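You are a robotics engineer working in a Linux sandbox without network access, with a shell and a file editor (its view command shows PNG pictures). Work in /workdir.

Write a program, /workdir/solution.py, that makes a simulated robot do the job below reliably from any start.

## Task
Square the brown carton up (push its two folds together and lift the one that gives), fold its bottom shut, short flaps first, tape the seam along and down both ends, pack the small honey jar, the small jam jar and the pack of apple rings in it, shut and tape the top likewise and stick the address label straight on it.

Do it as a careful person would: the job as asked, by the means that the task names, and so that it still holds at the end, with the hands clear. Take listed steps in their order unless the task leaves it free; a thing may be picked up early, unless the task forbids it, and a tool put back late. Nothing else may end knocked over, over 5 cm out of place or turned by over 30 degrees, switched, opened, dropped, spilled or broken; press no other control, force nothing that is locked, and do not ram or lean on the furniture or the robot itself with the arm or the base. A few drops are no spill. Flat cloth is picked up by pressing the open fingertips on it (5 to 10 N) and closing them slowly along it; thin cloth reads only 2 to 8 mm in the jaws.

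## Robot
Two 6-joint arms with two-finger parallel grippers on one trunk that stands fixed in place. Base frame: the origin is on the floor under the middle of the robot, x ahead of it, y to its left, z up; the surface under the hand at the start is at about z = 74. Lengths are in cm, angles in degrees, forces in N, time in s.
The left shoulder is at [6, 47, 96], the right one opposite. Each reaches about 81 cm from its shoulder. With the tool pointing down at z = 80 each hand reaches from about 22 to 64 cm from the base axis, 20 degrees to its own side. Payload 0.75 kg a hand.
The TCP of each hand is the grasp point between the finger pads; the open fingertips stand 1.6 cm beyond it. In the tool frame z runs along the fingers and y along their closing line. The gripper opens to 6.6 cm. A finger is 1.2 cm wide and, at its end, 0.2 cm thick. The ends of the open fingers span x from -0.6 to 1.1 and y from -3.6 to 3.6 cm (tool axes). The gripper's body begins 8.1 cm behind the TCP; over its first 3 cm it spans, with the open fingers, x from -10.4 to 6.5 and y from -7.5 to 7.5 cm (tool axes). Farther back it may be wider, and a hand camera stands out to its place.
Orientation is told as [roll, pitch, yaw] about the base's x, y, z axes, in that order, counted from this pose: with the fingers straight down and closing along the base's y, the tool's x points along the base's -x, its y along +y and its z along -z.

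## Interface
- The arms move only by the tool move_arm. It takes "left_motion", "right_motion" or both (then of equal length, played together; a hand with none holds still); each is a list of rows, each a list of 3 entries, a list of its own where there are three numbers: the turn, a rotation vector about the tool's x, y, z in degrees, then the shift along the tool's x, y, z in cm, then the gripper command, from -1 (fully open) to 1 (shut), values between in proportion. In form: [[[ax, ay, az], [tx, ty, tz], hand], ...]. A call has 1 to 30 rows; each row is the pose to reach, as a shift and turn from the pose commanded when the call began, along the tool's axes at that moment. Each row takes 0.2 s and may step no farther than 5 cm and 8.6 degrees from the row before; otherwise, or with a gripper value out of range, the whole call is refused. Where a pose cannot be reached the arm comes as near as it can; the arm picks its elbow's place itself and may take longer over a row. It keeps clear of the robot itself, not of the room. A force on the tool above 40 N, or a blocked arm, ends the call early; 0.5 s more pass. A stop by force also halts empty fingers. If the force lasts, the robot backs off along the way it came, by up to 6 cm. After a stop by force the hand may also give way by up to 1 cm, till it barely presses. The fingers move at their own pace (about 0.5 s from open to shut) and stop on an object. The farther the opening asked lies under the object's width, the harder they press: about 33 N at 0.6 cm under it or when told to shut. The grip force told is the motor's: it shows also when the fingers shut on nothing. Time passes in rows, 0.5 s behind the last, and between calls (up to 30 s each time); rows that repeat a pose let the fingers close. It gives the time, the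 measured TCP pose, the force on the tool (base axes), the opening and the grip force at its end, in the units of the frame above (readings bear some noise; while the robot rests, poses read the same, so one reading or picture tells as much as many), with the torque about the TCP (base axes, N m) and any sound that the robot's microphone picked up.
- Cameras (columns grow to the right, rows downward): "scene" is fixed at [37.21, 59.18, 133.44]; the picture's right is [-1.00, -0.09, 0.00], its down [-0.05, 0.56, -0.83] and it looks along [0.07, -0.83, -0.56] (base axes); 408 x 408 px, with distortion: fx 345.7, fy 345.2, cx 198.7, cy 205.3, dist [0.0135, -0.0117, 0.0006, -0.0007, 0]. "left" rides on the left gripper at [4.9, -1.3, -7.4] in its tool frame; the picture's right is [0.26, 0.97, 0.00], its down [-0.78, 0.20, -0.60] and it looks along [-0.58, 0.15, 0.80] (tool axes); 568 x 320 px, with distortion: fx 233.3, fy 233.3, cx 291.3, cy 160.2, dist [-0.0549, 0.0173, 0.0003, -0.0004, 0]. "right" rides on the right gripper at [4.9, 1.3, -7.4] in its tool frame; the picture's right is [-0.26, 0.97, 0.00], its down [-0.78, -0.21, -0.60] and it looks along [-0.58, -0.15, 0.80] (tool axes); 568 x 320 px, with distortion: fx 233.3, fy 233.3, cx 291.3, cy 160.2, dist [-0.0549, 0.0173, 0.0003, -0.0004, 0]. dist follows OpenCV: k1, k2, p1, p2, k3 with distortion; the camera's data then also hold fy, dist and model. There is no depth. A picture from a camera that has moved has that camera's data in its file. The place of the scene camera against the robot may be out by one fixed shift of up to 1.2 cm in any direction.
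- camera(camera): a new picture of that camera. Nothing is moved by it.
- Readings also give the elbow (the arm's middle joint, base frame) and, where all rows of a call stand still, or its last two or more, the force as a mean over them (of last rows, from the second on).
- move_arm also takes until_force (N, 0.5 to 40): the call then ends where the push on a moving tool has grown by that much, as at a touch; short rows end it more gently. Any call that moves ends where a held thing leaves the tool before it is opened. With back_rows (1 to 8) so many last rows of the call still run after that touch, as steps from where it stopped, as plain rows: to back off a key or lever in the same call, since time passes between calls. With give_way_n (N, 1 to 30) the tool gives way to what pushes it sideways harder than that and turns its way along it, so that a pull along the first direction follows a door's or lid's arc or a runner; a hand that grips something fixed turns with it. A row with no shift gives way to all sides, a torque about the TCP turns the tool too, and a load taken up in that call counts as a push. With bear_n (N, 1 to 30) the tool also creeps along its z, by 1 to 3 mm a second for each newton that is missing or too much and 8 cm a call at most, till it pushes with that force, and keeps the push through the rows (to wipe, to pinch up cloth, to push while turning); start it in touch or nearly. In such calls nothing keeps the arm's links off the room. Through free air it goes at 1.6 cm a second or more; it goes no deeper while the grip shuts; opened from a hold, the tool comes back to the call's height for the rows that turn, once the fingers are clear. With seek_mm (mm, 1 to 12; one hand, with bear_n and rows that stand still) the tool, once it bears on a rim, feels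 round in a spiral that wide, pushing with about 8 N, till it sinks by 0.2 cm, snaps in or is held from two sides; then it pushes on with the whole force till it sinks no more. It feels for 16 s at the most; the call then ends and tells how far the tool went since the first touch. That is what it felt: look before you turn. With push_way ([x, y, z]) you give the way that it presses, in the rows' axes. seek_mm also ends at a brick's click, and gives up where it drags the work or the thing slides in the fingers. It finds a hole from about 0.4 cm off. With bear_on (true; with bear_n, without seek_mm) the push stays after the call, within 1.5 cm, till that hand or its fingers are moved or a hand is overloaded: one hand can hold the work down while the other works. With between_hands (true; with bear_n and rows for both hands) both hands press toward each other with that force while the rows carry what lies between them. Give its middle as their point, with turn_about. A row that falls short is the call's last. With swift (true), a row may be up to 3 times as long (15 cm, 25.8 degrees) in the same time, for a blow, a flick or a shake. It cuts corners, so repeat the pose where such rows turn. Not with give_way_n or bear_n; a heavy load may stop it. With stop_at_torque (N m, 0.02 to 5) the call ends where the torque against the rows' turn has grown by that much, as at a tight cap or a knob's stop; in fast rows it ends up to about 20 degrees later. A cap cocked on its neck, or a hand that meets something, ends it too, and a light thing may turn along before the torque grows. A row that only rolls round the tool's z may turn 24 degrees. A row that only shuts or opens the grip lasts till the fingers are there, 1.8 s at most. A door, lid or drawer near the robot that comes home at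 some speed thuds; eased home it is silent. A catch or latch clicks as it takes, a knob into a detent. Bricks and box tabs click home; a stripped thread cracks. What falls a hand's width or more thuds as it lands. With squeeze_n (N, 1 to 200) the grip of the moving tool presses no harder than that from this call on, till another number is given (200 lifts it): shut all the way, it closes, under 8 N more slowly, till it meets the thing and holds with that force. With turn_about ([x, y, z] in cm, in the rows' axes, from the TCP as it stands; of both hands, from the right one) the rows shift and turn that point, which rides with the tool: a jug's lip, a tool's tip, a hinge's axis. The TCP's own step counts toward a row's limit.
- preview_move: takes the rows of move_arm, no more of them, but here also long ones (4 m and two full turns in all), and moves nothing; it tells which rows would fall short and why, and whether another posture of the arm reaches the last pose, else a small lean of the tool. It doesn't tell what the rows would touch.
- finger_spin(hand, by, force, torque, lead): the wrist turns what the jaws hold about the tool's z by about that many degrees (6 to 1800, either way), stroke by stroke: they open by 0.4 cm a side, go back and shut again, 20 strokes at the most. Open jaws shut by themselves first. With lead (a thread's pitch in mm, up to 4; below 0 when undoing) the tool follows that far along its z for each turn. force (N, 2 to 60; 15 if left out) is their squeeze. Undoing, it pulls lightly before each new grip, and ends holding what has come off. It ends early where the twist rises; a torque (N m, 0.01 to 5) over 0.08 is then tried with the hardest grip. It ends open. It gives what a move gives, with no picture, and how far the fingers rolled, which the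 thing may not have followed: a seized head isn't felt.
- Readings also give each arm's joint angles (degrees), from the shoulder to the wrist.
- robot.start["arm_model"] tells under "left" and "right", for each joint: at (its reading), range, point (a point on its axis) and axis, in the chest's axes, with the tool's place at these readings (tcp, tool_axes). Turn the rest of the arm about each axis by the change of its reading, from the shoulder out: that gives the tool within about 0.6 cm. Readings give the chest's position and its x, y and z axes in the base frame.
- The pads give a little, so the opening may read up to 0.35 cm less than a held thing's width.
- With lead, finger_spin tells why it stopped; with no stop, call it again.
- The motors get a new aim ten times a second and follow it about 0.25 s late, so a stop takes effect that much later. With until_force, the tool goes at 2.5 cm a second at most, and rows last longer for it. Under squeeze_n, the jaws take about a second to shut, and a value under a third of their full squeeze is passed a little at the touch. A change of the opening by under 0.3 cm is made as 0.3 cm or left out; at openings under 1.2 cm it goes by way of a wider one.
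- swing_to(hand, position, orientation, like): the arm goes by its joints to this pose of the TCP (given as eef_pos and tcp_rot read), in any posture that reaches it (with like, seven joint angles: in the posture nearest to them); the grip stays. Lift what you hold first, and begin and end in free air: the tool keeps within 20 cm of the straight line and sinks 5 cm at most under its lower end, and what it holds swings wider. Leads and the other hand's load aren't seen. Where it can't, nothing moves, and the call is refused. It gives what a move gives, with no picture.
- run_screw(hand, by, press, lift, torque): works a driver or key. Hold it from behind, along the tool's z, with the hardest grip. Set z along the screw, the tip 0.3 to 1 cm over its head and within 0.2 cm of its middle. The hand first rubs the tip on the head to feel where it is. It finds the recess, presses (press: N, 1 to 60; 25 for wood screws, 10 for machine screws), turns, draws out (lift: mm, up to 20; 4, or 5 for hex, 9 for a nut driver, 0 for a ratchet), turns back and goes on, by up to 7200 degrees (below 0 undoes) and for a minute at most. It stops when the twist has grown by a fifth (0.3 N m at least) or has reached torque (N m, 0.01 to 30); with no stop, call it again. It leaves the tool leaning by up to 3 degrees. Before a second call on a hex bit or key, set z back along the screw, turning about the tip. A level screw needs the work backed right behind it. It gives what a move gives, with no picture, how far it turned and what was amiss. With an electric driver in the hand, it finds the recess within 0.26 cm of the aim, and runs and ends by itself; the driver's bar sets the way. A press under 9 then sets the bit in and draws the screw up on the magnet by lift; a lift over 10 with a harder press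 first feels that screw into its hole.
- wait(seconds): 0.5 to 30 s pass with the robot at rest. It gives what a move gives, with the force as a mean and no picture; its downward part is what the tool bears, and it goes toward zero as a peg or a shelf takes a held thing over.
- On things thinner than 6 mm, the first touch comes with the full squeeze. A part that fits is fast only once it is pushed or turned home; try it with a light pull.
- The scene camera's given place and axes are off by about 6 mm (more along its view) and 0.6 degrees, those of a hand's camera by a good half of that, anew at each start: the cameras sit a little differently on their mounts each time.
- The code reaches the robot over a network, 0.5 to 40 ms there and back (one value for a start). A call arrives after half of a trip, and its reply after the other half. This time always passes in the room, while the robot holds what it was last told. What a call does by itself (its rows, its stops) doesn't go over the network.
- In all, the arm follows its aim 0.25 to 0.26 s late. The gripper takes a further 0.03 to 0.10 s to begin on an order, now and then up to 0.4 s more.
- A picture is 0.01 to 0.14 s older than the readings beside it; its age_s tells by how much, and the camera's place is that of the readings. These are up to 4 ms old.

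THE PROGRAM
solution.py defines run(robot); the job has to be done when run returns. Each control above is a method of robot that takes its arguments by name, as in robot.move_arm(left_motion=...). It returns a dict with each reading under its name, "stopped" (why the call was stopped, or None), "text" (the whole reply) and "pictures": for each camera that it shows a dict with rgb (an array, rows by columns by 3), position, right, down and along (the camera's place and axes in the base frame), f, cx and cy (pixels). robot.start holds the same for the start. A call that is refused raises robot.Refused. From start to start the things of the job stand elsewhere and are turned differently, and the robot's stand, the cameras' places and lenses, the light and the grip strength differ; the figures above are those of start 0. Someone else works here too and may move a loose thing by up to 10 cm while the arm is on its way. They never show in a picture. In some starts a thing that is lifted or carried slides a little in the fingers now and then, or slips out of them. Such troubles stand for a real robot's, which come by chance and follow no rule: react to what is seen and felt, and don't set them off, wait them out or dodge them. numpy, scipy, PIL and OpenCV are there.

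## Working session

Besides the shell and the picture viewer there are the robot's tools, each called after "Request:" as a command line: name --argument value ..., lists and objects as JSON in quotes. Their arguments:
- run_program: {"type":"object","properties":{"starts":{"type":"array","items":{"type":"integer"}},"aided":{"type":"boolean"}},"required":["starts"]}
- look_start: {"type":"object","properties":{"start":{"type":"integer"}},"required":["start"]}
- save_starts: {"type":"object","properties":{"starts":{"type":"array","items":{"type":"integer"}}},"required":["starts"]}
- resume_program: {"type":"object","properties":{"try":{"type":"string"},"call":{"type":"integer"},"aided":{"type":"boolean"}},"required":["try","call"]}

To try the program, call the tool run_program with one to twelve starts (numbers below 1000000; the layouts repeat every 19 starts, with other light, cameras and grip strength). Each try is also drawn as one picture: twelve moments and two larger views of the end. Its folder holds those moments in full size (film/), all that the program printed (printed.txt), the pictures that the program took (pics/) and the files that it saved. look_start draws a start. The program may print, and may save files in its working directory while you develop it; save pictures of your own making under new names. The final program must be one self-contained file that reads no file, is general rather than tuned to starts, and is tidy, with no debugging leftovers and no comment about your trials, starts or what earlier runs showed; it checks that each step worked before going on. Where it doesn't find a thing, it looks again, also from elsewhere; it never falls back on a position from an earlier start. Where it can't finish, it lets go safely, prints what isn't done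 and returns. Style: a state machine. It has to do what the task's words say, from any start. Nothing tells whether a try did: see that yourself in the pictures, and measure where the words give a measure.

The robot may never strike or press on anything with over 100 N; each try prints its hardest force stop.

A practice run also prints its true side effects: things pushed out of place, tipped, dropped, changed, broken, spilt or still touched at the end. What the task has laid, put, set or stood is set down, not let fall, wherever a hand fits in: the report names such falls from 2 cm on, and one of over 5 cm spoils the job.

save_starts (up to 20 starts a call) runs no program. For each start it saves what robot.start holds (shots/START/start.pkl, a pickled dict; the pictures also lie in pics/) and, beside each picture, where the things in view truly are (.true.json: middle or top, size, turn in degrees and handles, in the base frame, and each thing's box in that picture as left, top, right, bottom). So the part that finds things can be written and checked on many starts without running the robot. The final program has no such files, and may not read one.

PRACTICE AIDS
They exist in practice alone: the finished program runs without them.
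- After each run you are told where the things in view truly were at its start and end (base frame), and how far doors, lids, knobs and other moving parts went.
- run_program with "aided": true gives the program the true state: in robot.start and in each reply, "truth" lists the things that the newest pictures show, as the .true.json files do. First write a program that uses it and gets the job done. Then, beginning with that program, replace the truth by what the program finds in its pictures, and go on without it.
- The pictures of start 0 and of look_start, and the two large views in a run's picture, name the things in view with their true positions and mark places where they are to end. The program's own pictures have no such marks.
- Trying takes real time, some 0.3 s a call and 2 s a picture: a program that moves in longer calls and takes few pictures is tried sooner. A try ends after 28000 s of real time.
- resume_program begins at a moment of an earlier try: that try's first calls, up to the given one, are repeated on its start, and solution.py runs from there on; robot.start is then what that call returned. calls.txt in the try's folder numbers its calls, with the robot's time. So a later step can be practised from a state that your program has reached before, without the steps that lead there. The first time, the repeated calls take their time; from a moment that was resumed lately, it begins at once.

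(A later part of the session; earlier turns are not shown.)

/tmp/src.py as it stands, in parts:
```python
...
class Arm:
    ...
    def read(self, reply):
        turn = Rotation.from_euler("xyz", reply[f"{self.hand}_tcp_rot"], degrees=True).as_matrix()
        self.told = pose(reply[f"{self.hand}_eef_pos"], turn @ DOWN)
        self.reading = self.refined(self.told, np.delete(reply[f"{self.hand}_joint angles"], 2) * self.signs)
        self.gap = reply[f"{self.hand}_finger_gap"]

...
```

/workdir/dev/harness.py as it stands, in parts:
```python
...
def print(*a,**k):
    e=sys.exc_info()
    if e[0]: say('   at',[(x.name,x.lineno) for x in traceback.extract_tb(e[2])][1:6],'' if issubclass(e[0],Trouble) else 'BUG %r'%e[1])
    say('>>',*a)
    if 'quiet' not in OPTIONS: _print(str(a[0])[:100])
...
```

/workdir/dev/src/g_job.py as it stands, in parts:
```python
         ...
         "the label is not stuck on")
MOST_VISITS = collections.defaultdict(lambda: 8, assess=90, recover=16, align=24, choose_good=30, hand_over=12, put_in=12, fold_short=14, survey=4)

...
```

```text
truly, at the start (base frame, cm): brown carton middle [40.4, -7.7, 74.2], turned -78.0 degrees; small honey jar middle [31.3, 22.5, 78.2], turned 41.0 degrees; brown carton inside top [36.3, -8.6, 81.3], turned -78.0 degrees; small jam jar middle [36.1, 17.0, 78.2], turned 41.0 degrees; pack of apple rings middle [41.0, 11.4, 78.3], turned 41.0 degrees; address label middle [52.4, 13.3, 81.5], turned -80.0 degrees; brown carton left bottom flap middle [31.9, -6.4, 74.8], turned to 0.0 degrees (shut 90.0, open 0.0); brown carton front bottom flap middle [32.2, -9.5, 74.2], turned to 0.0 degrees (shut 90.0, open 0.0); brown carton left wall middle [39.8, -4.8, 74.8], turned to 2.0 degrees (shut 90.0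, open 0.0); brown carton back bottom flap middle [35.1, -23.2, 75.1], turned to 0.0 degrees (shut 90.0, open 0.0); brown carton back wall middle [43.3, -21.4, 75.1], turned to 178.0 degrees (shut 90.0, open 0.0); brown carton right bottom flap middle [36.2, -26.0, 74.4], turned to -0.0 degrees (shut 90.0, open 0.0); brown carton right wall middle [44.0, -24.4, 74.4], turned to 2.0 degrees (shut 90.0, open 0.0); brown carton left top flap middle [47.6, -3.1, 74.8], turned to 0.0 degrees (shut 90.0, open 0.0); brown carton front top flap middle [48.6, -6.0, 74.2], turned to 0.0 degrees (shut 90.0, open 0.0); brown carton back top flap middle [51.5, -19.6, 75.1], turned to 0.0 degrees (shut 90.0, open 0.0)
truly, at the end (base frame, cm): brown carton middle [39.3, -13.0, 74.2], turned -49.0 degrees; small honey jar middle [31.3, 22.5, 78.2], turned 41.0 degrees; brown carton inside top [36.1, -15.8, 81.3], turned -49.0 degrees; small jam jar middle [36.1, 17.0, 78.2], turned 41.0 degrees; pack of apple rings middle [41.0, 11.4, 78.3], turned 41.0 degrees; address label middle [52.4, 13.3, 81.5], turned -80.0 degrees; label feeder middle [55.9, 13.9, 77.7], turned -80.0 degrees; farm goods board middle [36.1, 17.0, 74.4], turned 41.0 degrees; brown carton left top flap middle [43.4, -5.5, 74.8], turned to 0.0 degrees (shut 90.0, open 0.0); brown carton front top flap middle [45.7, -7.6, 74.2], turned to 0.0 degrees (shut 90.0, open 0.0); brown carton left wall middle [37.3, -10.7, 74.8], turned to 2.0 degrees (shut 90.0, open 0.0); red tape gun middle [41.0, -46.4, 76.9], turned 17.0 degrees; brown carton left bottom flap middle [31.3, -15.9, 74.8], turned to 0.0 degrees (shut 90.0, open 0.0)
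truly, parts that move: brown carton left bottom flap turns from 90 (shut) to 0 (open) degrees: 0 at the start, 0 to 0 on the way, 0 at the end; brown carton front bottom flap turns from 90 (shut) to 0 (open) degrees: 0 at the start, 0 to 0.2 on the way, 0.2 at the end; brown carton left wall turns from 90 (shut) to 0 (open) degrees: 2 at the start, 2 to 2 on the way, 2 at the end; brown carton back bottom flap turns from 90 (shut) to 0 (open) degrees: 0 at the start, 0 to 0 on the way, 0 at the end; brown carton back wall turns from 90 (shut) to 0 (open) degrees: 178 at the start, 178 to 178 on the way, 178 at the end; brown carton right bottom flap turns from 90 (shut) to 0 (open) degrees: -0 at the start, -0 to -0 on the way, 0 at the end; brown carton right wall turns from 90 (shut) to 0 (open) degrees: 2 at the start, 2 to 2 on the way, 2 at the end; brown carton left top flap turns from 90 (shut) to 0 (open) degrees: 0 at the start, 0 to 0 on the way, 0 at the end

start 16: the program ran to its end; ended at 452 s after 301 calls; force stops 3, the hardest at 47 N; side effects: parcel board was pushed out of place; picture: runs/066_start16/film.png
truly, at the start (base frame, cm): brown carton middle [45.5, -17.1, 74.2], turned -91.0 degrees; small honey jar middle [36.3, 13.1, 78.2], turned -11.0 degrees; brown carton inside top [41.3, -17.1, 81.3], turned -91.0 degrees; small jam jar middle [34.9, 5.9, 78.2], turned -11.0 degrees; pack of apple rings middle [33.4, -1.3, 78.3], turned -11.0 degrees; address label middle [49.5, 7.3, 81.5], turned -78.0 degrees; farm goods board middle [34.9, 5.9, 74.4], turned -11.0 degrees; label feeder middle [52.9, 8.0, 77.7], turned -78.0 degrees; brown carton left bottom flap middle [37.6, -14.0, 74.8], turned to 0.0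 degrees (shut 90.0, open 0.0); brown carton front bottom flap middle [37.2, -17.0, 74.2], turned to 0.0 degrees (shut 90.0, open 0.0); brown carton back bottom flap middle [37.0, -31.0, 75.1], turned to 0.0 degrees (shut 90.0, open 0.0); brown carton left wall middle [45.6, -14.1, 74.8], turned to 2.0 degrees (shut 90.0, open 0.0); brown carton right bottom flap middle [37.3, -34.0, 74.4], turned to -0.0 degrees (shut 90.0, open 0.0); brown carton back wall middle [45.3, -31.1, 75.1], turned to 178.0 degrees (shut 90.0, open 0.0); brown carton left top flap middle [53.6, -14.2, 74.8], turned to 0.0 degrees (shut 90.0, open 0.0); brown carton right wall middle [45.3, -34.2, 74.4], turned to 2.0 degrees (shut 90.0, open 0.0)
truly, at the end (base frame, cm): brown carton middle [37.4, -20.1, 74.2], turned -50.0 degrees; small honey jar middle [36.5, 17.6, 78.2], turned -17.0 degrees; small jam jar middle [35.3, 9.7, 78.2], turned -7.0 degrees; pack of apple rings middle [31.3, -1.9, 76.2], turned -15.0 degrees; address label middle [49.5, 7.3, 81.5], turned -78.0 degrees; brown carton back bottom flap middle [32.1, -26.9, 88.5], turned to -0.8 degrees (shut 90.0, open 0.0); brown carton back wall middle [38.5, -21.4, 88.4], turned to 97.0 degrees (shut 90.0, open 0.0); brown carton right bottom flap middle [38.4, -33.7, 81.3], turned to 1.3 degrees (shut 90.0, open 0.0); brown carton left bottom flap middle [25.3, -18.3, 81.3], turned to 1.3 degrees (shut 90.0, open 0.0); brown carton right wall middle [44.5, -28.5, 81.3], turned to 83.0 degrees (shut 90.0, open 0.0); brown carton front bottom flap middle [31.0, -25.6, 74.2], turned to 0.1 degrees (shut 90.0, open 0.0); brown carton back top flap middle [44.8, -16.0, 88.4], turned to 0.1 degrees (shut 90.0, open 0.0); label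 feeder middle [52.9, 8.0, 77.7], turned -78.0 degrees; brown carton left wall middle [31.3, -13.0, 81.3], turned to 83.0 degrees (shut 90.0, open 0.0); farm goods board middle [35.4, 11.6, 74.4], turned -7.0 degrees; brown carton left top flap middle [37.5, -7.9, 81.3], turned to 1.4 degrees (shut 90.0, open 0.0)
truly, parts that move: brown carton left bottom flap turns from 90 (shut) to 0 (open) degrees: 0 at the start, 0 to 2.1 on the way, 1.3 at the end; brown carton front bottom flap turns from 90 (shut) to 0 (open) degrees: 0 at the start, -0.1 to 0.2 on the way, 0.1 at the end; brown carton back bottom flap turns from 90 (shut) to 0 (open) degrees: 0 at the start, -0.9 to 0.1 on the way, -0.8 at the end; brown carton left wall turns from 90 (shut) to 0 (open) degrees: 2 at the start, 2 to 134.4 on the way, 83 at the end; brown carton right bottom flap turns from 90 (shut) to 0 (open) degrees: -0 at the start, -0 to 1.4 on the way, 1.3 at the end; brown carton back wall turns from 90 (shut) to 0 (open) degrees: 178 at the start, 45.6 to 178 on the way, 97 at the end; brown carton left top flap turns from 90 (shut) to 0 (open) degrees: 0 at the start, -0.3 to 1.7 on the way, 1.4 at the end; brown carton right wall turns from 90 (shut) to 0 (open) degrees: 2 at the start, 2 to 83 on the way, 83 at the end

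start 17: the program ran to its end; ended at 818 s after 512 calls; force stops 2, the hardest at 56 N; side effects: none; picture: runs/066_start17/film.png
truly, at the start (base frame, cm): brown carton middle [49.9, -20.8, 74.2], turned -85.0 degrees; small honey jar middle [44.7, 1.9, 78.2], turned -174.0 degrees; brown carton inside top [45.7, -21.2, 81.3], turned -85.0 degrees; small jam jar middle [44.0, 9.2, 78.2], turned -174.0 degrees; pack of apple rings middle [43.3, 16.6, 78.3], turned -174.0 degrees; address label middle [60.8, 9.0, 81.5], turned -95.0 degrees; farm goods board middle [44.0, 9.2, 74.4], turned -174.0 degrees; brown carton left bottom flap middle [41.7, -18.6, 74.8], turned to 0.0 degrees (shut 90.0, open 0.0); brown carton front bottom flap middle [41.6, -21.6, 74.2], turned to 0.0 degrees (shut 90.0, open 0.0); label feeder middle [64.3, 8.7, 77.7], turned -95.0 degrees; brown carton left wall middle [49.6, -17.8, 74.8], turned to 2.0 degrees (shut 90.0, open 0.0); brown carton back bottom flap middle [42.9, -35.5, 75.1], turned to 0.0 degrees (shut 90.0, open 0.0); brown carton right bottom flap middle [43.5, -38.5, 74.4], turned to -0.0 degrees (shut 90.0, open 0.0); brown carton back wall middle [51.2, -34.8, 75.1], turned to 178.0 degrees (shut 90.0, open 0.0); brown carton left top flap middle [57.6, -17.1, 74.8], turned to 0.0 degrees (shut 90.0, open 0.0); brown carton front top flap middle [58.2, -20.0, 74.2], turned to 0.0 degrees (shut 90.0, open 0.0)
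truly, at the end (base frame, cm): brown carton middle [45.5, -23.5, 79.0], turned -125.0 degrees; small honey jar middle [44.7, 1.9, 78.2], turned -174.0 degrees; brown carton inside top [39.6, -19.4, 74.8], turned -125.0 degrees; small jam jar middle [44.0, 9.2, 78.2], turned -174.0 degrees; pack of apple rings middle [43.3, 16.6, 78.3], turned -174.0 degrees; address label middle [60.8, 9.0, 81.5], turned -95.0 degrees; farm goods board middle [44.0, 9.2, 74.4], turned -174.0 degrees; brown carton left top flap middle [45.4, -11.0, 87.0], turned to -0.9 degrees (shut 90.0, open 0.0); brown carton back top flap middle [33.6, -15.3, 87.4], turned to -1.3 degrees (shut 90.0, open 0.0); brown carton right top flap middle [34.0, -27.4, 87.0], turned to 6.9 degrees (shut 90.0, open 0.0); label feeder middle [64.3, 8.7, 77.7], turned -95.0 degrees; brown carton left wall middle [45.4, -11.1, 79.0], turned to 89.2 degrees (shut 90.0, open 0.0); brown carton front top flap middle [45.5, -23.5, 87.4], turned to -0.1 degrees (shut 90.0, open 0.0); brown carton back wall middle [33.6, -15.4, 79.0], turned to 90.8 degrees (shut 90.0, open 0.0); brown carton left bottom flap middle [43.4, -14.0, 74.6], turned to 89.9 degrees (shut 90.0, open 0.0); brown carton right wall middle [33.7, -27.8, 79.0], turned to 89.2 degrees (shut 90.0, open 0.0)
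truly, parts that move: brown carton left bottom flap turns from 90 (shut) to 0 (open) degrees: 0 at the start, 0 to 108.3 on the way, 89.9 at the end; brown carton front bottom flap turns from 90 (shut) to 0 (open) degrees: 0 at the start, 0 to 90.4 on the way, 90.2 at the end; brown carton left wall turns from 90 (shut) to 0 (open) degrees: 2 at the start, 2 to 134.4 on the way, 89.2 at the end; brown carton back bottom flap turns from 90 (shut) to 0 (open) degrees: 0 at the start, -1.9 to 90.3 on the way, 90.2 at the end; brown carton right bottom flap turns from 90 (shut) to 0 (open) degrees: -0 at the start, -0.9 to 103.5 on the way, 89.9 at the end; brown carton back wall turns from 90 (shut) to 0 (open) degrees: 178 at the start, 45.6 to 178 on the way, 90.8 at the end; brown carton left top flap turns from 90 (shut) to 0 (open) degrees: 0 at the start, -0.9 to 0 on the way, -0.9 at the end; brown carton front top flap turns from 90 (shut) to 0 (open) degrees: 0 at the start, -1.1 to 1.7 on the way, -0.1 at the end
```

```bash
cd /workdir; awk 'NR%4==1' /tmp/mon.txt | tr '\n' ';'; cat > dev/brief.py <<'E'
"""brief.py RUN [starts]: condensed full.txt"""
import sys,glob,re
run=sys.argv[1]; want=sys.argv[2].split(',') if len(sys.argv)>2 and sys.argv[2]!='all' else None; N=int(sys.argv[3]) if len(sys.argv)>3 else 999
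for d in sorted(glob.glob('/workdir/runs/%s_start*'%run),key=lambda d:int(d.split('start')[1])):
    st=d.split('start')[1]
    if want and st not in want: continue
    out=[]; seen=set()
    try: lines=open(d+'/full.txt').read().splitlines()
    except OSError: lines=open(d+'/printed.txt').read().splitlines()
    for l in lines:
        l=l.strip()
        if l.startswith('at ['):
            if 'BUG' not in l: l='@'+'/'.join('%s:%s'%x for x in re.findall(r"'(\w+)', (\d+)",l)[:2])
        if l.startswith('moved') and ('inside top' in l or 'brown carton' in l): continue
        m=re.match(r'(\d+) (\d+m) (\w+)>(\w+)(.*)',l)
        if m:
            n,t,a,b,rest=m.groups()
            if a=='assess': l='%s%s'%(n,rest.replace(' true',''))
            elif rest: l='%s %s%s'%(n,a,rest)
            else: l=a
            if a in('recover','choose_good') and b!='recover' and not rest: continue
        if l.startswith('>>'):
            if l[:60] in seen: l='>>same'
            seen.add(l[:60]); l=l[:110]
        out.append(l)
    print('==',st,'(L%d)'%(int(st)%19),t if lines and m else '',' | '.join(out[:N]))
E
python3 dev/brief.py 066 all 34
```

```text
04:50:10 355 0.96 1;04:54:10 2128 1.92 25;04:58:11 2170 0.75 25;05:02:11 1272 0.36 14;05:06:11 822 0.38 7;05:10:11 666 0.28 5;05:14:11 365 0.60 1;== 1 (L1) 10m 69 survey off(-0.3 0.3 0.2) | 105 take_stock ERR tape(0.5 0.2 1.2) | 110(46.3 -20.0 -112.1 2.0) | align | 123(42.0 -19.7 -56.2 2.0) | align | 136(42.3 -18.6 -48.8 2.0) | align | !! 146 square:1486 row 11 (left hand):  at 42 N | @square:1486/move:410 | >> square: stopped in row 11 (left hand): the force on the tool passed its limit at 42 N (the readings are fro | square | !! 148 recover:1353 heard: thud | 159(44.1 -21.7 -49.4 19.7) | align | square | moved 181 small honey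 jar (35 4 78) (32 12 78) (5 5 7) -158.0 | moved 181 small jam jar (33 12 78) (29 19 78) (5 5 7) -158.0 | moved 181 pack of apple rings (32 19 78) (26 26 78) (8 4 7) -158.0 | moved 181 farm goods board (33 12 74) (29 19 74) (10 20 1) -158.0 | 185(35.1 -9.0 -55.5 28.2) | align | !! 190 square:1476 left hand out of reach, approached as far as the arm can: row 4 (row 4: the arm would meet the robot's body; short by 2.0 cm and 0 | @square:1476/move:410 | >> square: left hand out of reach, approached as far as the arm can: row 4 (row 4: the arm would meet the robo | square | 203(35.1 -9.0 -55.5 28.2) | align | !! 208 square:1476 left hand out of reach, approached as far as the arm can: row 4 (row 4: the arm would meet the robot's body; short by 2.0 cm and 0 | @square:1476/move:410 | >>same | square | 221(35.1 -9.0 -55.5 28.2) | align
== 2 (L2) 7m 76 survey off(-0.2 0.2 0.2) | take_stock | 137(42.2 -31.6 -132.0 90.0) ERR(4.2 4.6 14.8 -88.3) | align | 148(42.3 -24.4 -59.2 2.0) | align | 159(42.4 -24.4 -48.9 2.0) | align | !! 173 square:1493 row 28 (right hand):  at 42 N | @square:1493/go:383 | >> square: stopped in row 28 (right hand): the force on the tool passed its limit at 42 N (the readings are fr | square | 185(42.7 -24.4 -50.3 85.6) | !! 187 swing_to refused it found no way there; nothing moved | @stand_up:1529/travel:1097 | >> stand_up: swing_to was refused: it found no way there; nothing moved | stand_up | 193(42.7 -24.4 -50.3 85.6) | !! 195 swing_to refused it found no way there; nothing moved | @stand_up:1529/travel:1097 | >>same | stand_up | 201(42.7 -24.4 -50.3 85.6) | !! 203 swing_to refused it found no way there; nothing moved | @stand_up:1529/travel:1097 | >>same | stand_up | 209(42.7 -24.4 -50.3 85.6) | !! 211 swing_to refused it found no way there; nothing moved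 | @stand_up:1529/travel:1097 | >>same | stand_up | 217(42.7 -24.4 -50.3 85.6) | !! 219 swing_to refused it found no way there; nothing moved
== 4 (L4) 8m 70 survey off(-0.1 -0.1 0.1) | take_stock | 111(47.0 -12.7 -80.2 2.0) | align | moved 119 red tape gun (42 -38 77) (41 -52 77) (31 12 6) 14.0 | 123(43.6 -27.1 -72.4 2.0) | align | !! 126 square:1476 row 5 (right hand):  at 50 N | @square:1476/move:410 | >> square: stopped in row 5 (right hand): the force on the tool passed its limit at 50 N (the readings are fro | square | 137(43.6 -26.7 -71.5 2.0) | align | 148(42.1 -27.3 -71.5 2.0) | align | !! 151 square:1476 row 5 (right hand):  at 49 N | @square:1476/move:410 | >>same | square | 162(42.1 -27.0 -71.5 2.0) | align | !! 165 square:1476 row 5 (right hand):  at 49 N | @square:1476/move:410 | >>same | square | 176(42.1 -26.7 -71.6 2.0) | align | !! 179 square:1476 row 5 (right hand):  at 63 N | @square:1476/move:410 | >>same | square | 190(42.1 -26.3 -71.8 2.0) | align | !! 193 square:1476 row 5 (right hand):  at 61 N
== 6 (L6) 20m 68 survey off(-0.6 0.0 -0.5) | 103 take_stock ERR tape(0.5 0.2 0.8) | 108(43.7 -15.9 -98.2 2.0) | align | 120(51.2 -14.2 -72.1 2.0) | align | square | 143(55.8 -24.8 -71.9 88.1) | stand_up | 164(38.7 -16.4 -50.4)(98 0 0 0 0) | fold_short | 180(38.1 -15.9 -52.4)(93 -2 57 0 0) | fold_short | 196(38.6 -16.4 -53.0)(93 -2 57 0 57) | fold_far_long | 218(39.2 -17.6 -54.6)(91 48 87 0 86) | fold_near_long | 232(39.8 -17.3 -54.3)(90 47 86 47 86) | 239 press_shut true(40.0 -17.2 -54.3)(90 90 90 90 90) | !! 246 take_gun:1628 row 27 (right hand): the held thing left the tool; the commanded pose is now the measured one | @take_gun:1628/go:383 | >> take_gun: stopped in row 27 (right hand): the held thing left the tool; the commanded pose is now the measu |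 take_gun | 251 | moved 252 red tape gun (44 -44 77) (37 -32 77) (31 12 6) -34.0 | @take_stock:1406/find_things:1248 | >> take_stock: not found: tape gun | 303 take_stock ERR tape(7.4 -11.8 40.7) | 303 | moved 333 apple (24 -83 73) (25 -92 74) (8 8 7) -99.0 | moved 350 apple (25 -92 74) (24 -83 73) (7 7 6) -43.0 | @take_stock:1406/find_things:1248 | >>same | 355 take_stock ERR tape(7.4 -11.8 40.7)
== 7 (L7) 8m 72 survey off(0.4 -0.1 0.1) | 110 take_stock ERR jam(-7.5 1.1 0.0) | 115(53.5 -22.3 -69.5 2.0) | align | 126(46.7 -18.5 -70.9 2.0) | align | !! 133 square:1481 row 10 (left hand):  at 40 N | @square:1481/move:410 | >> square: stopped in row 10 (left hand): the force on the tool passed its limit at 40 N (the readings are fro | square | 145(46.7 -18.7 -71.0 2.0) | align | !! 152 square:1481 row 11 (left hand):  at 40 N | @square:1481/move:410 | >> square: stopped in row 11 (left hand): the force on the tool passed its limit at 40 N (the readings are fro | square | 164(46.8 -18.9 -71.1 2.0) | align | !! 171 square:1481 row 12 (left hand):  at 40 N | @square:1481/move:410 | >> square: stopped in row 12 (left hand): the force on the tool passed its limit at 40 N (the readings are fro | square | 183(46.9 -19.1 -71.3 2.0) | align | square | 207(50.8 -29.0 -71.1 87.6) | !! 208 swing_to refused it found no way there; nothing moved | @stand_up:1529/travel:1097 | >> stand_up: swing_to was refused: it found no way there; nothing moved | stand_up | 213(50.8 -29.0 -71.1 87.6) | !! 214 swing_to refused it found no way there; nothing moved | @stand_up:1529/travel:1097 | >>same
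== 9 (L9) 14m 68 survey off(0.2 -0.2 0.1) | take_stock | 109(43.3 -28.6 -102.6 2.0) | align | 120(41.8 -25.3 -49.2 2.0) | align | !! 134 square:1493 row 26 (right hand):  at 41 N | @square:1493/go:383 | >> square: stopped in row 26 (right hand): the force on the tool passed its limit at 41 N (the readings are fr | square | 147(44.4 -28.3 -49.3 84.3) | stand_up | 167(38.2 -15.4 -50.3)(110 -0 0 0 0) | fold_short | 184(34.4 -11.4 -51.5)(102 -2 22 0 0) | turn_round | 201(38.7 -17.0 -49.7)(102 -2 22 -0 -0) | fold_short | 217(35.2 -11.8 -47.7)(97 -1 22 -0 -0) | turn_round | 234(38.7 -16.6 -50.1)(98 -1 22 0 -0) | fold_short | 250(34.6 -12.0 -47.8)(97 -1 22 0 -0) | turn_round | 267(38.8 -17.0 -50.1)(97 -1 22 -0 -0) | fold_short | 283(34.8 -12.2 -46.8)(96 -1 22 -0 -0) | turn_round | 300(38.7 -16.8 -49.8)(96 -1 22 -0 -0) | fold_short | 316(34.6 -12.0 -47.4)(96 -2 22 -0 -0) | turn_round | 333(39.0 -17.1 -49.4)(96 -1 22 -0 -0) | fold_short
== 10 (L10) 15m 69 survey off(-0.1 -0.1 -0.2) | moved 85 apple (24 -83 73) (25 -92 74) (8 8 7) -99.0 | take_stock | 111(51.0 -11.4 -93.8 2.0) | align | 122(51.2 -9.2 -77.9 2.0) | align | 134(49.5 -11.0 -72.6 2.0) | align | square | 157(54.0 -25.1 -73.5 89.9) | stand_up | 178(38.5 -16.2 -50.6)(98 0 2 0 0) | fold_short | 194(35.1 -11.8 -50.3)(95 -2 28 0 -0) | turn_round | 211(39.2 -17.1 -50.4)(95 -1 28 0 -0) | fold_short | 227(35.8 -12.9 -48.3)(96 -2 28 0 -0) | turn_round | 244(39.0 -17.0 -50.0)(96 -1 28 -0 -0) | fold_short | 260(35.7 -12.8 -48.5)(96 -2 28 -0 -0) | turn_round | 277(39.2 -17.1 -49.8)(96 -1 28 0 -0) | fold_short | 293(35.8 -12.8 -48.4)(95 -2 28 0 -0) | turn_round | 310(39.1 -16.7 -50.4)(95 -2 28 0 -0) | fold_short | 326(35.8 -12.6 -48.6)(96 -2 28 0 -0) | turn_round | 343(38.9 -16.8 -50.6)(96 -1 28 -0 -0) | fold_short
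== 11 (L11) 9m 71 survey off(0.3 0.1 0.0) | take_stock | 114(49.4 -7.5 -98.5 2.0) | align | 127(43.6 -8.1 -101.2 2.0) | align | !! 138 square:1492 row 10 (left hand): the arm was blocked (hand on something outside); the commanded pose is now the measured one | @square:1492/go:383 | >> square: stopped in row 10 (left hand): the arm was blocked (hand on something outside); the commanded pose  | square | 150(42.7 -13.9 -95.3 34.5) | align | square | 172(42.9 -13.5 -94.8 84.6) | !! 176 swing_to refused it found no way there; nothing moved | @stand_up:1529/travel:1097 | >> stand_up: swing_to was refused: it found no way there; nothing moved | stand_up | 185(42.9 -13.5 -94.8 84.6) | !! 189 swing_to refused it found no way there; nothing moved | @stand_up:1529/travel:1097 | >>same | stand_up | 198(42.9 -13.5 -94.8 84.6) | !! 202 swing_to refused it found no way there; nothing moved | @stand_up:1529/travel:1097 | >>same | stand_up | 211(42.9 -13.5 -94.8 84.6) | !! 215 swing_to refused it found no way there; nothing moved | @stand_up:1529/travel:1097 | >>same | stand_up | 224(42.9 -13.5 -94.8 84.6)
== 13 (L13) 7m 75 survey off(-0.4 0.0 -0.3) | take_stock | 114(42.3 -14.7 -107.2 2.0) | align | square | 138(41.0 -21.7 -105.4 86.4) | !! 142 swing_to refused it found no way there; nothing moved | @stand_up:1529/travel:1097 | >> stand_up: swing_to was refused: it found no way there; nothing moved | stand_up | 151(41.0 -21.7 -105.4 86.4) | !! 155 swing_to refused it found no way there; nothing moved | @stand_up:1529/travel:1097 | >>same | stand_up | 164(41.0 -21.7 -105.4 86.4) | !! 168 swing_to refused it found no way there; nothing moved | @stand_up:1529/travel:1097 | >>same | stand_up | 177(41.0 -21.7 -105.4 86.4) | !! 181 swing_to refused it found no way there; nothing moved | @stand_up:1529/travel:1097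 | >>same | stand_up | 190(41.0 -21.7 -105.4 86.4) | !! 194 swing_to refused it found no way there; nothing moved | @stand_up:1529/travel:1097 | >>same | stand_up | 203(41.0 -21.7 -105.4 86.4) | !! 207 swing_to refused it found no way there; nothing moved | @stand_up:1529/travel:1097 | >>same
== 15 (L15) 10m 70 survey off(0.2 0.1 0.2) | take_stock | 114(42.0 -14.5 -77.8 2.0) | align | 127(42.3 -16.9 -50.1 2.0) | align | !! 136 square:1486 row 3 (left hand):  at 40 N | @square:1486/move:410 | >> square: stopped in row 3 (left hand): the force on the tool passed its limit at 40 N (the readings are from | square | 149(42.4 -17.0 -49.9 2.0) | align | !! 158 square:1486 row 3 (left hand):  at 40 N | @square:1486/move:410 | >>same | square | 171(42.6 -17.1 -49.8 2.0) | align | !! 180 square:1486 row 3 (left hand):  at 40 N | @square:1486/move:410 | >>same | square | 193(42.8 -17.4 -49.8 2.0) | align | !! 201 square:1481 row 9 (left hand):  at 40 N | @square:1481/move:410 | >> square: stopped in row 9 (left hand): the force on the tool passed its limit at 40 N (the readings are from | square | 214(43.0 -17.5 -49.5 2.0) | align | !! 223 square:1486 row 3 (left hand):  at 40 N | @square:1486/move:410 | >>same | square
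== 16 (L16) 12m 72 survey off(-0.2 0.5 0.3) | take_stock | 113(45.3 -23.6 -90.6 2.0) | align | 124(42.1 -25.1 -68.7 2.0) | align | 135(42.2 -24.1 -48.5 2.0) | align | !! 146 square:1486 row 16 (left hand):  at 40 N | @square:1486/move:410 | >> square: stopped in row 16 (left hand): the force on the tool passed its limit at 40 N (the readings are fro | square | 158(45.9 -22.7 -64.2 14.3) | align | square | moved 178 small honey jar (36 13 78) (36 18 78) (5 5 7) -17.0 | moved 178 small jam jar (35 6 78) (35 10 78) (5 5 7) -6.0 | moved 178 pack of apple rings (33 -1 78) (35 -2 77) (8 4 7) -6.0 | moved 178 farm goods board (35 6 74) (35 12 74) (10 20 1) -7.0 | 182(45.7 -20.7 -65.6 4.8) | align | moved 189 pack of apple rings (35 -2 77) (34 -3 76) (8 4 7) -24.0 | 193(42.0 -24.5 -48.4 3.8) | align | !! 203 square:1486 row 14 (left hand):  at 46 N | @square:1486/move:410 | >> square: stopped in row 14 (left hand): the force on the tool passed its limit at 46 N (the readings are fro | square | 216(42.4 -25.3 -48.1 14.6) | align | !! 227 square:1486 row 11 (left hand):  at 47 N | @square:1486/move:410 | >> square: stopped in row 11 (left hand): the force on the tool passed its limit at 47 N (the readings are fro | square
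== 17 (L17) 22m 69 survey off(-0.2 0.0 -0.0) | take_stock | 111(50.4 -27.7 -84.7 2.0) | align | 122(43.6 -22.7 -52.7 2.0) | align | !! 133 square:1486 row 14 (left hand):  at 40 N | @square:1486/move:410 | >> square: stopped in row 14 (left hand): the force on the tool passed its limit at 40 N (the readings are fro | square | 145(42.9 -25.4 -53.1 15.6) | align | square | 171(41.3 -23.1 -53.4 83.5) | stand_up | 190(37.9 -15.1 -50.3)(110 -0 -1 1 0) | fold_short | 206(37.5 -14.4 -59.3)(93 -2 58 1 0) | turn_round | 221(39.3 -17.1 -49.8)(94 -1 58 0 0) | fold_short | 236(39.8 -17.3 -49.3)(93 -1 58 0 61) | fold_far_long | 256(40.6 -18.4 -49.6)(92 48 88 0 85) | fold_near_long | 272(40.8 -18.1 -49.6)(91 48 87 49 87) | 280 press_shut true(40.7 -18.1 -49.6)(90 90 90 90 90) | take_gun | moved 293 red tape gun (48 -52 77) (59 -40 101) (31 12 6) 130.0 | 311 tape ..r.r..r.rrrr....rrr.rr..r.s... | return_gun | >> check_tape: the tape is incomplete | 334 check_tape (2 55 63 60 62 65 61 61 61 56 61 57 44 39) true(40.9 -17.6 -49.5)(90 90 90 90 90) | 339(40.9 -17.6 -49.5)(90 90 90 90 90)
```

```bash
cd /workdir && wc -l dev/src/*.py
```

```text
  149 dev/src/a_geometry.py
  321 dev/src/b_robot.py
  319 dev/src/c_vision.py
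  107 dev/src/d_things.py
  134 dev/src/e_poses.py
  244 dev/src/f_bench.py
  656 dev/src/g_job.py
 1930 total
```

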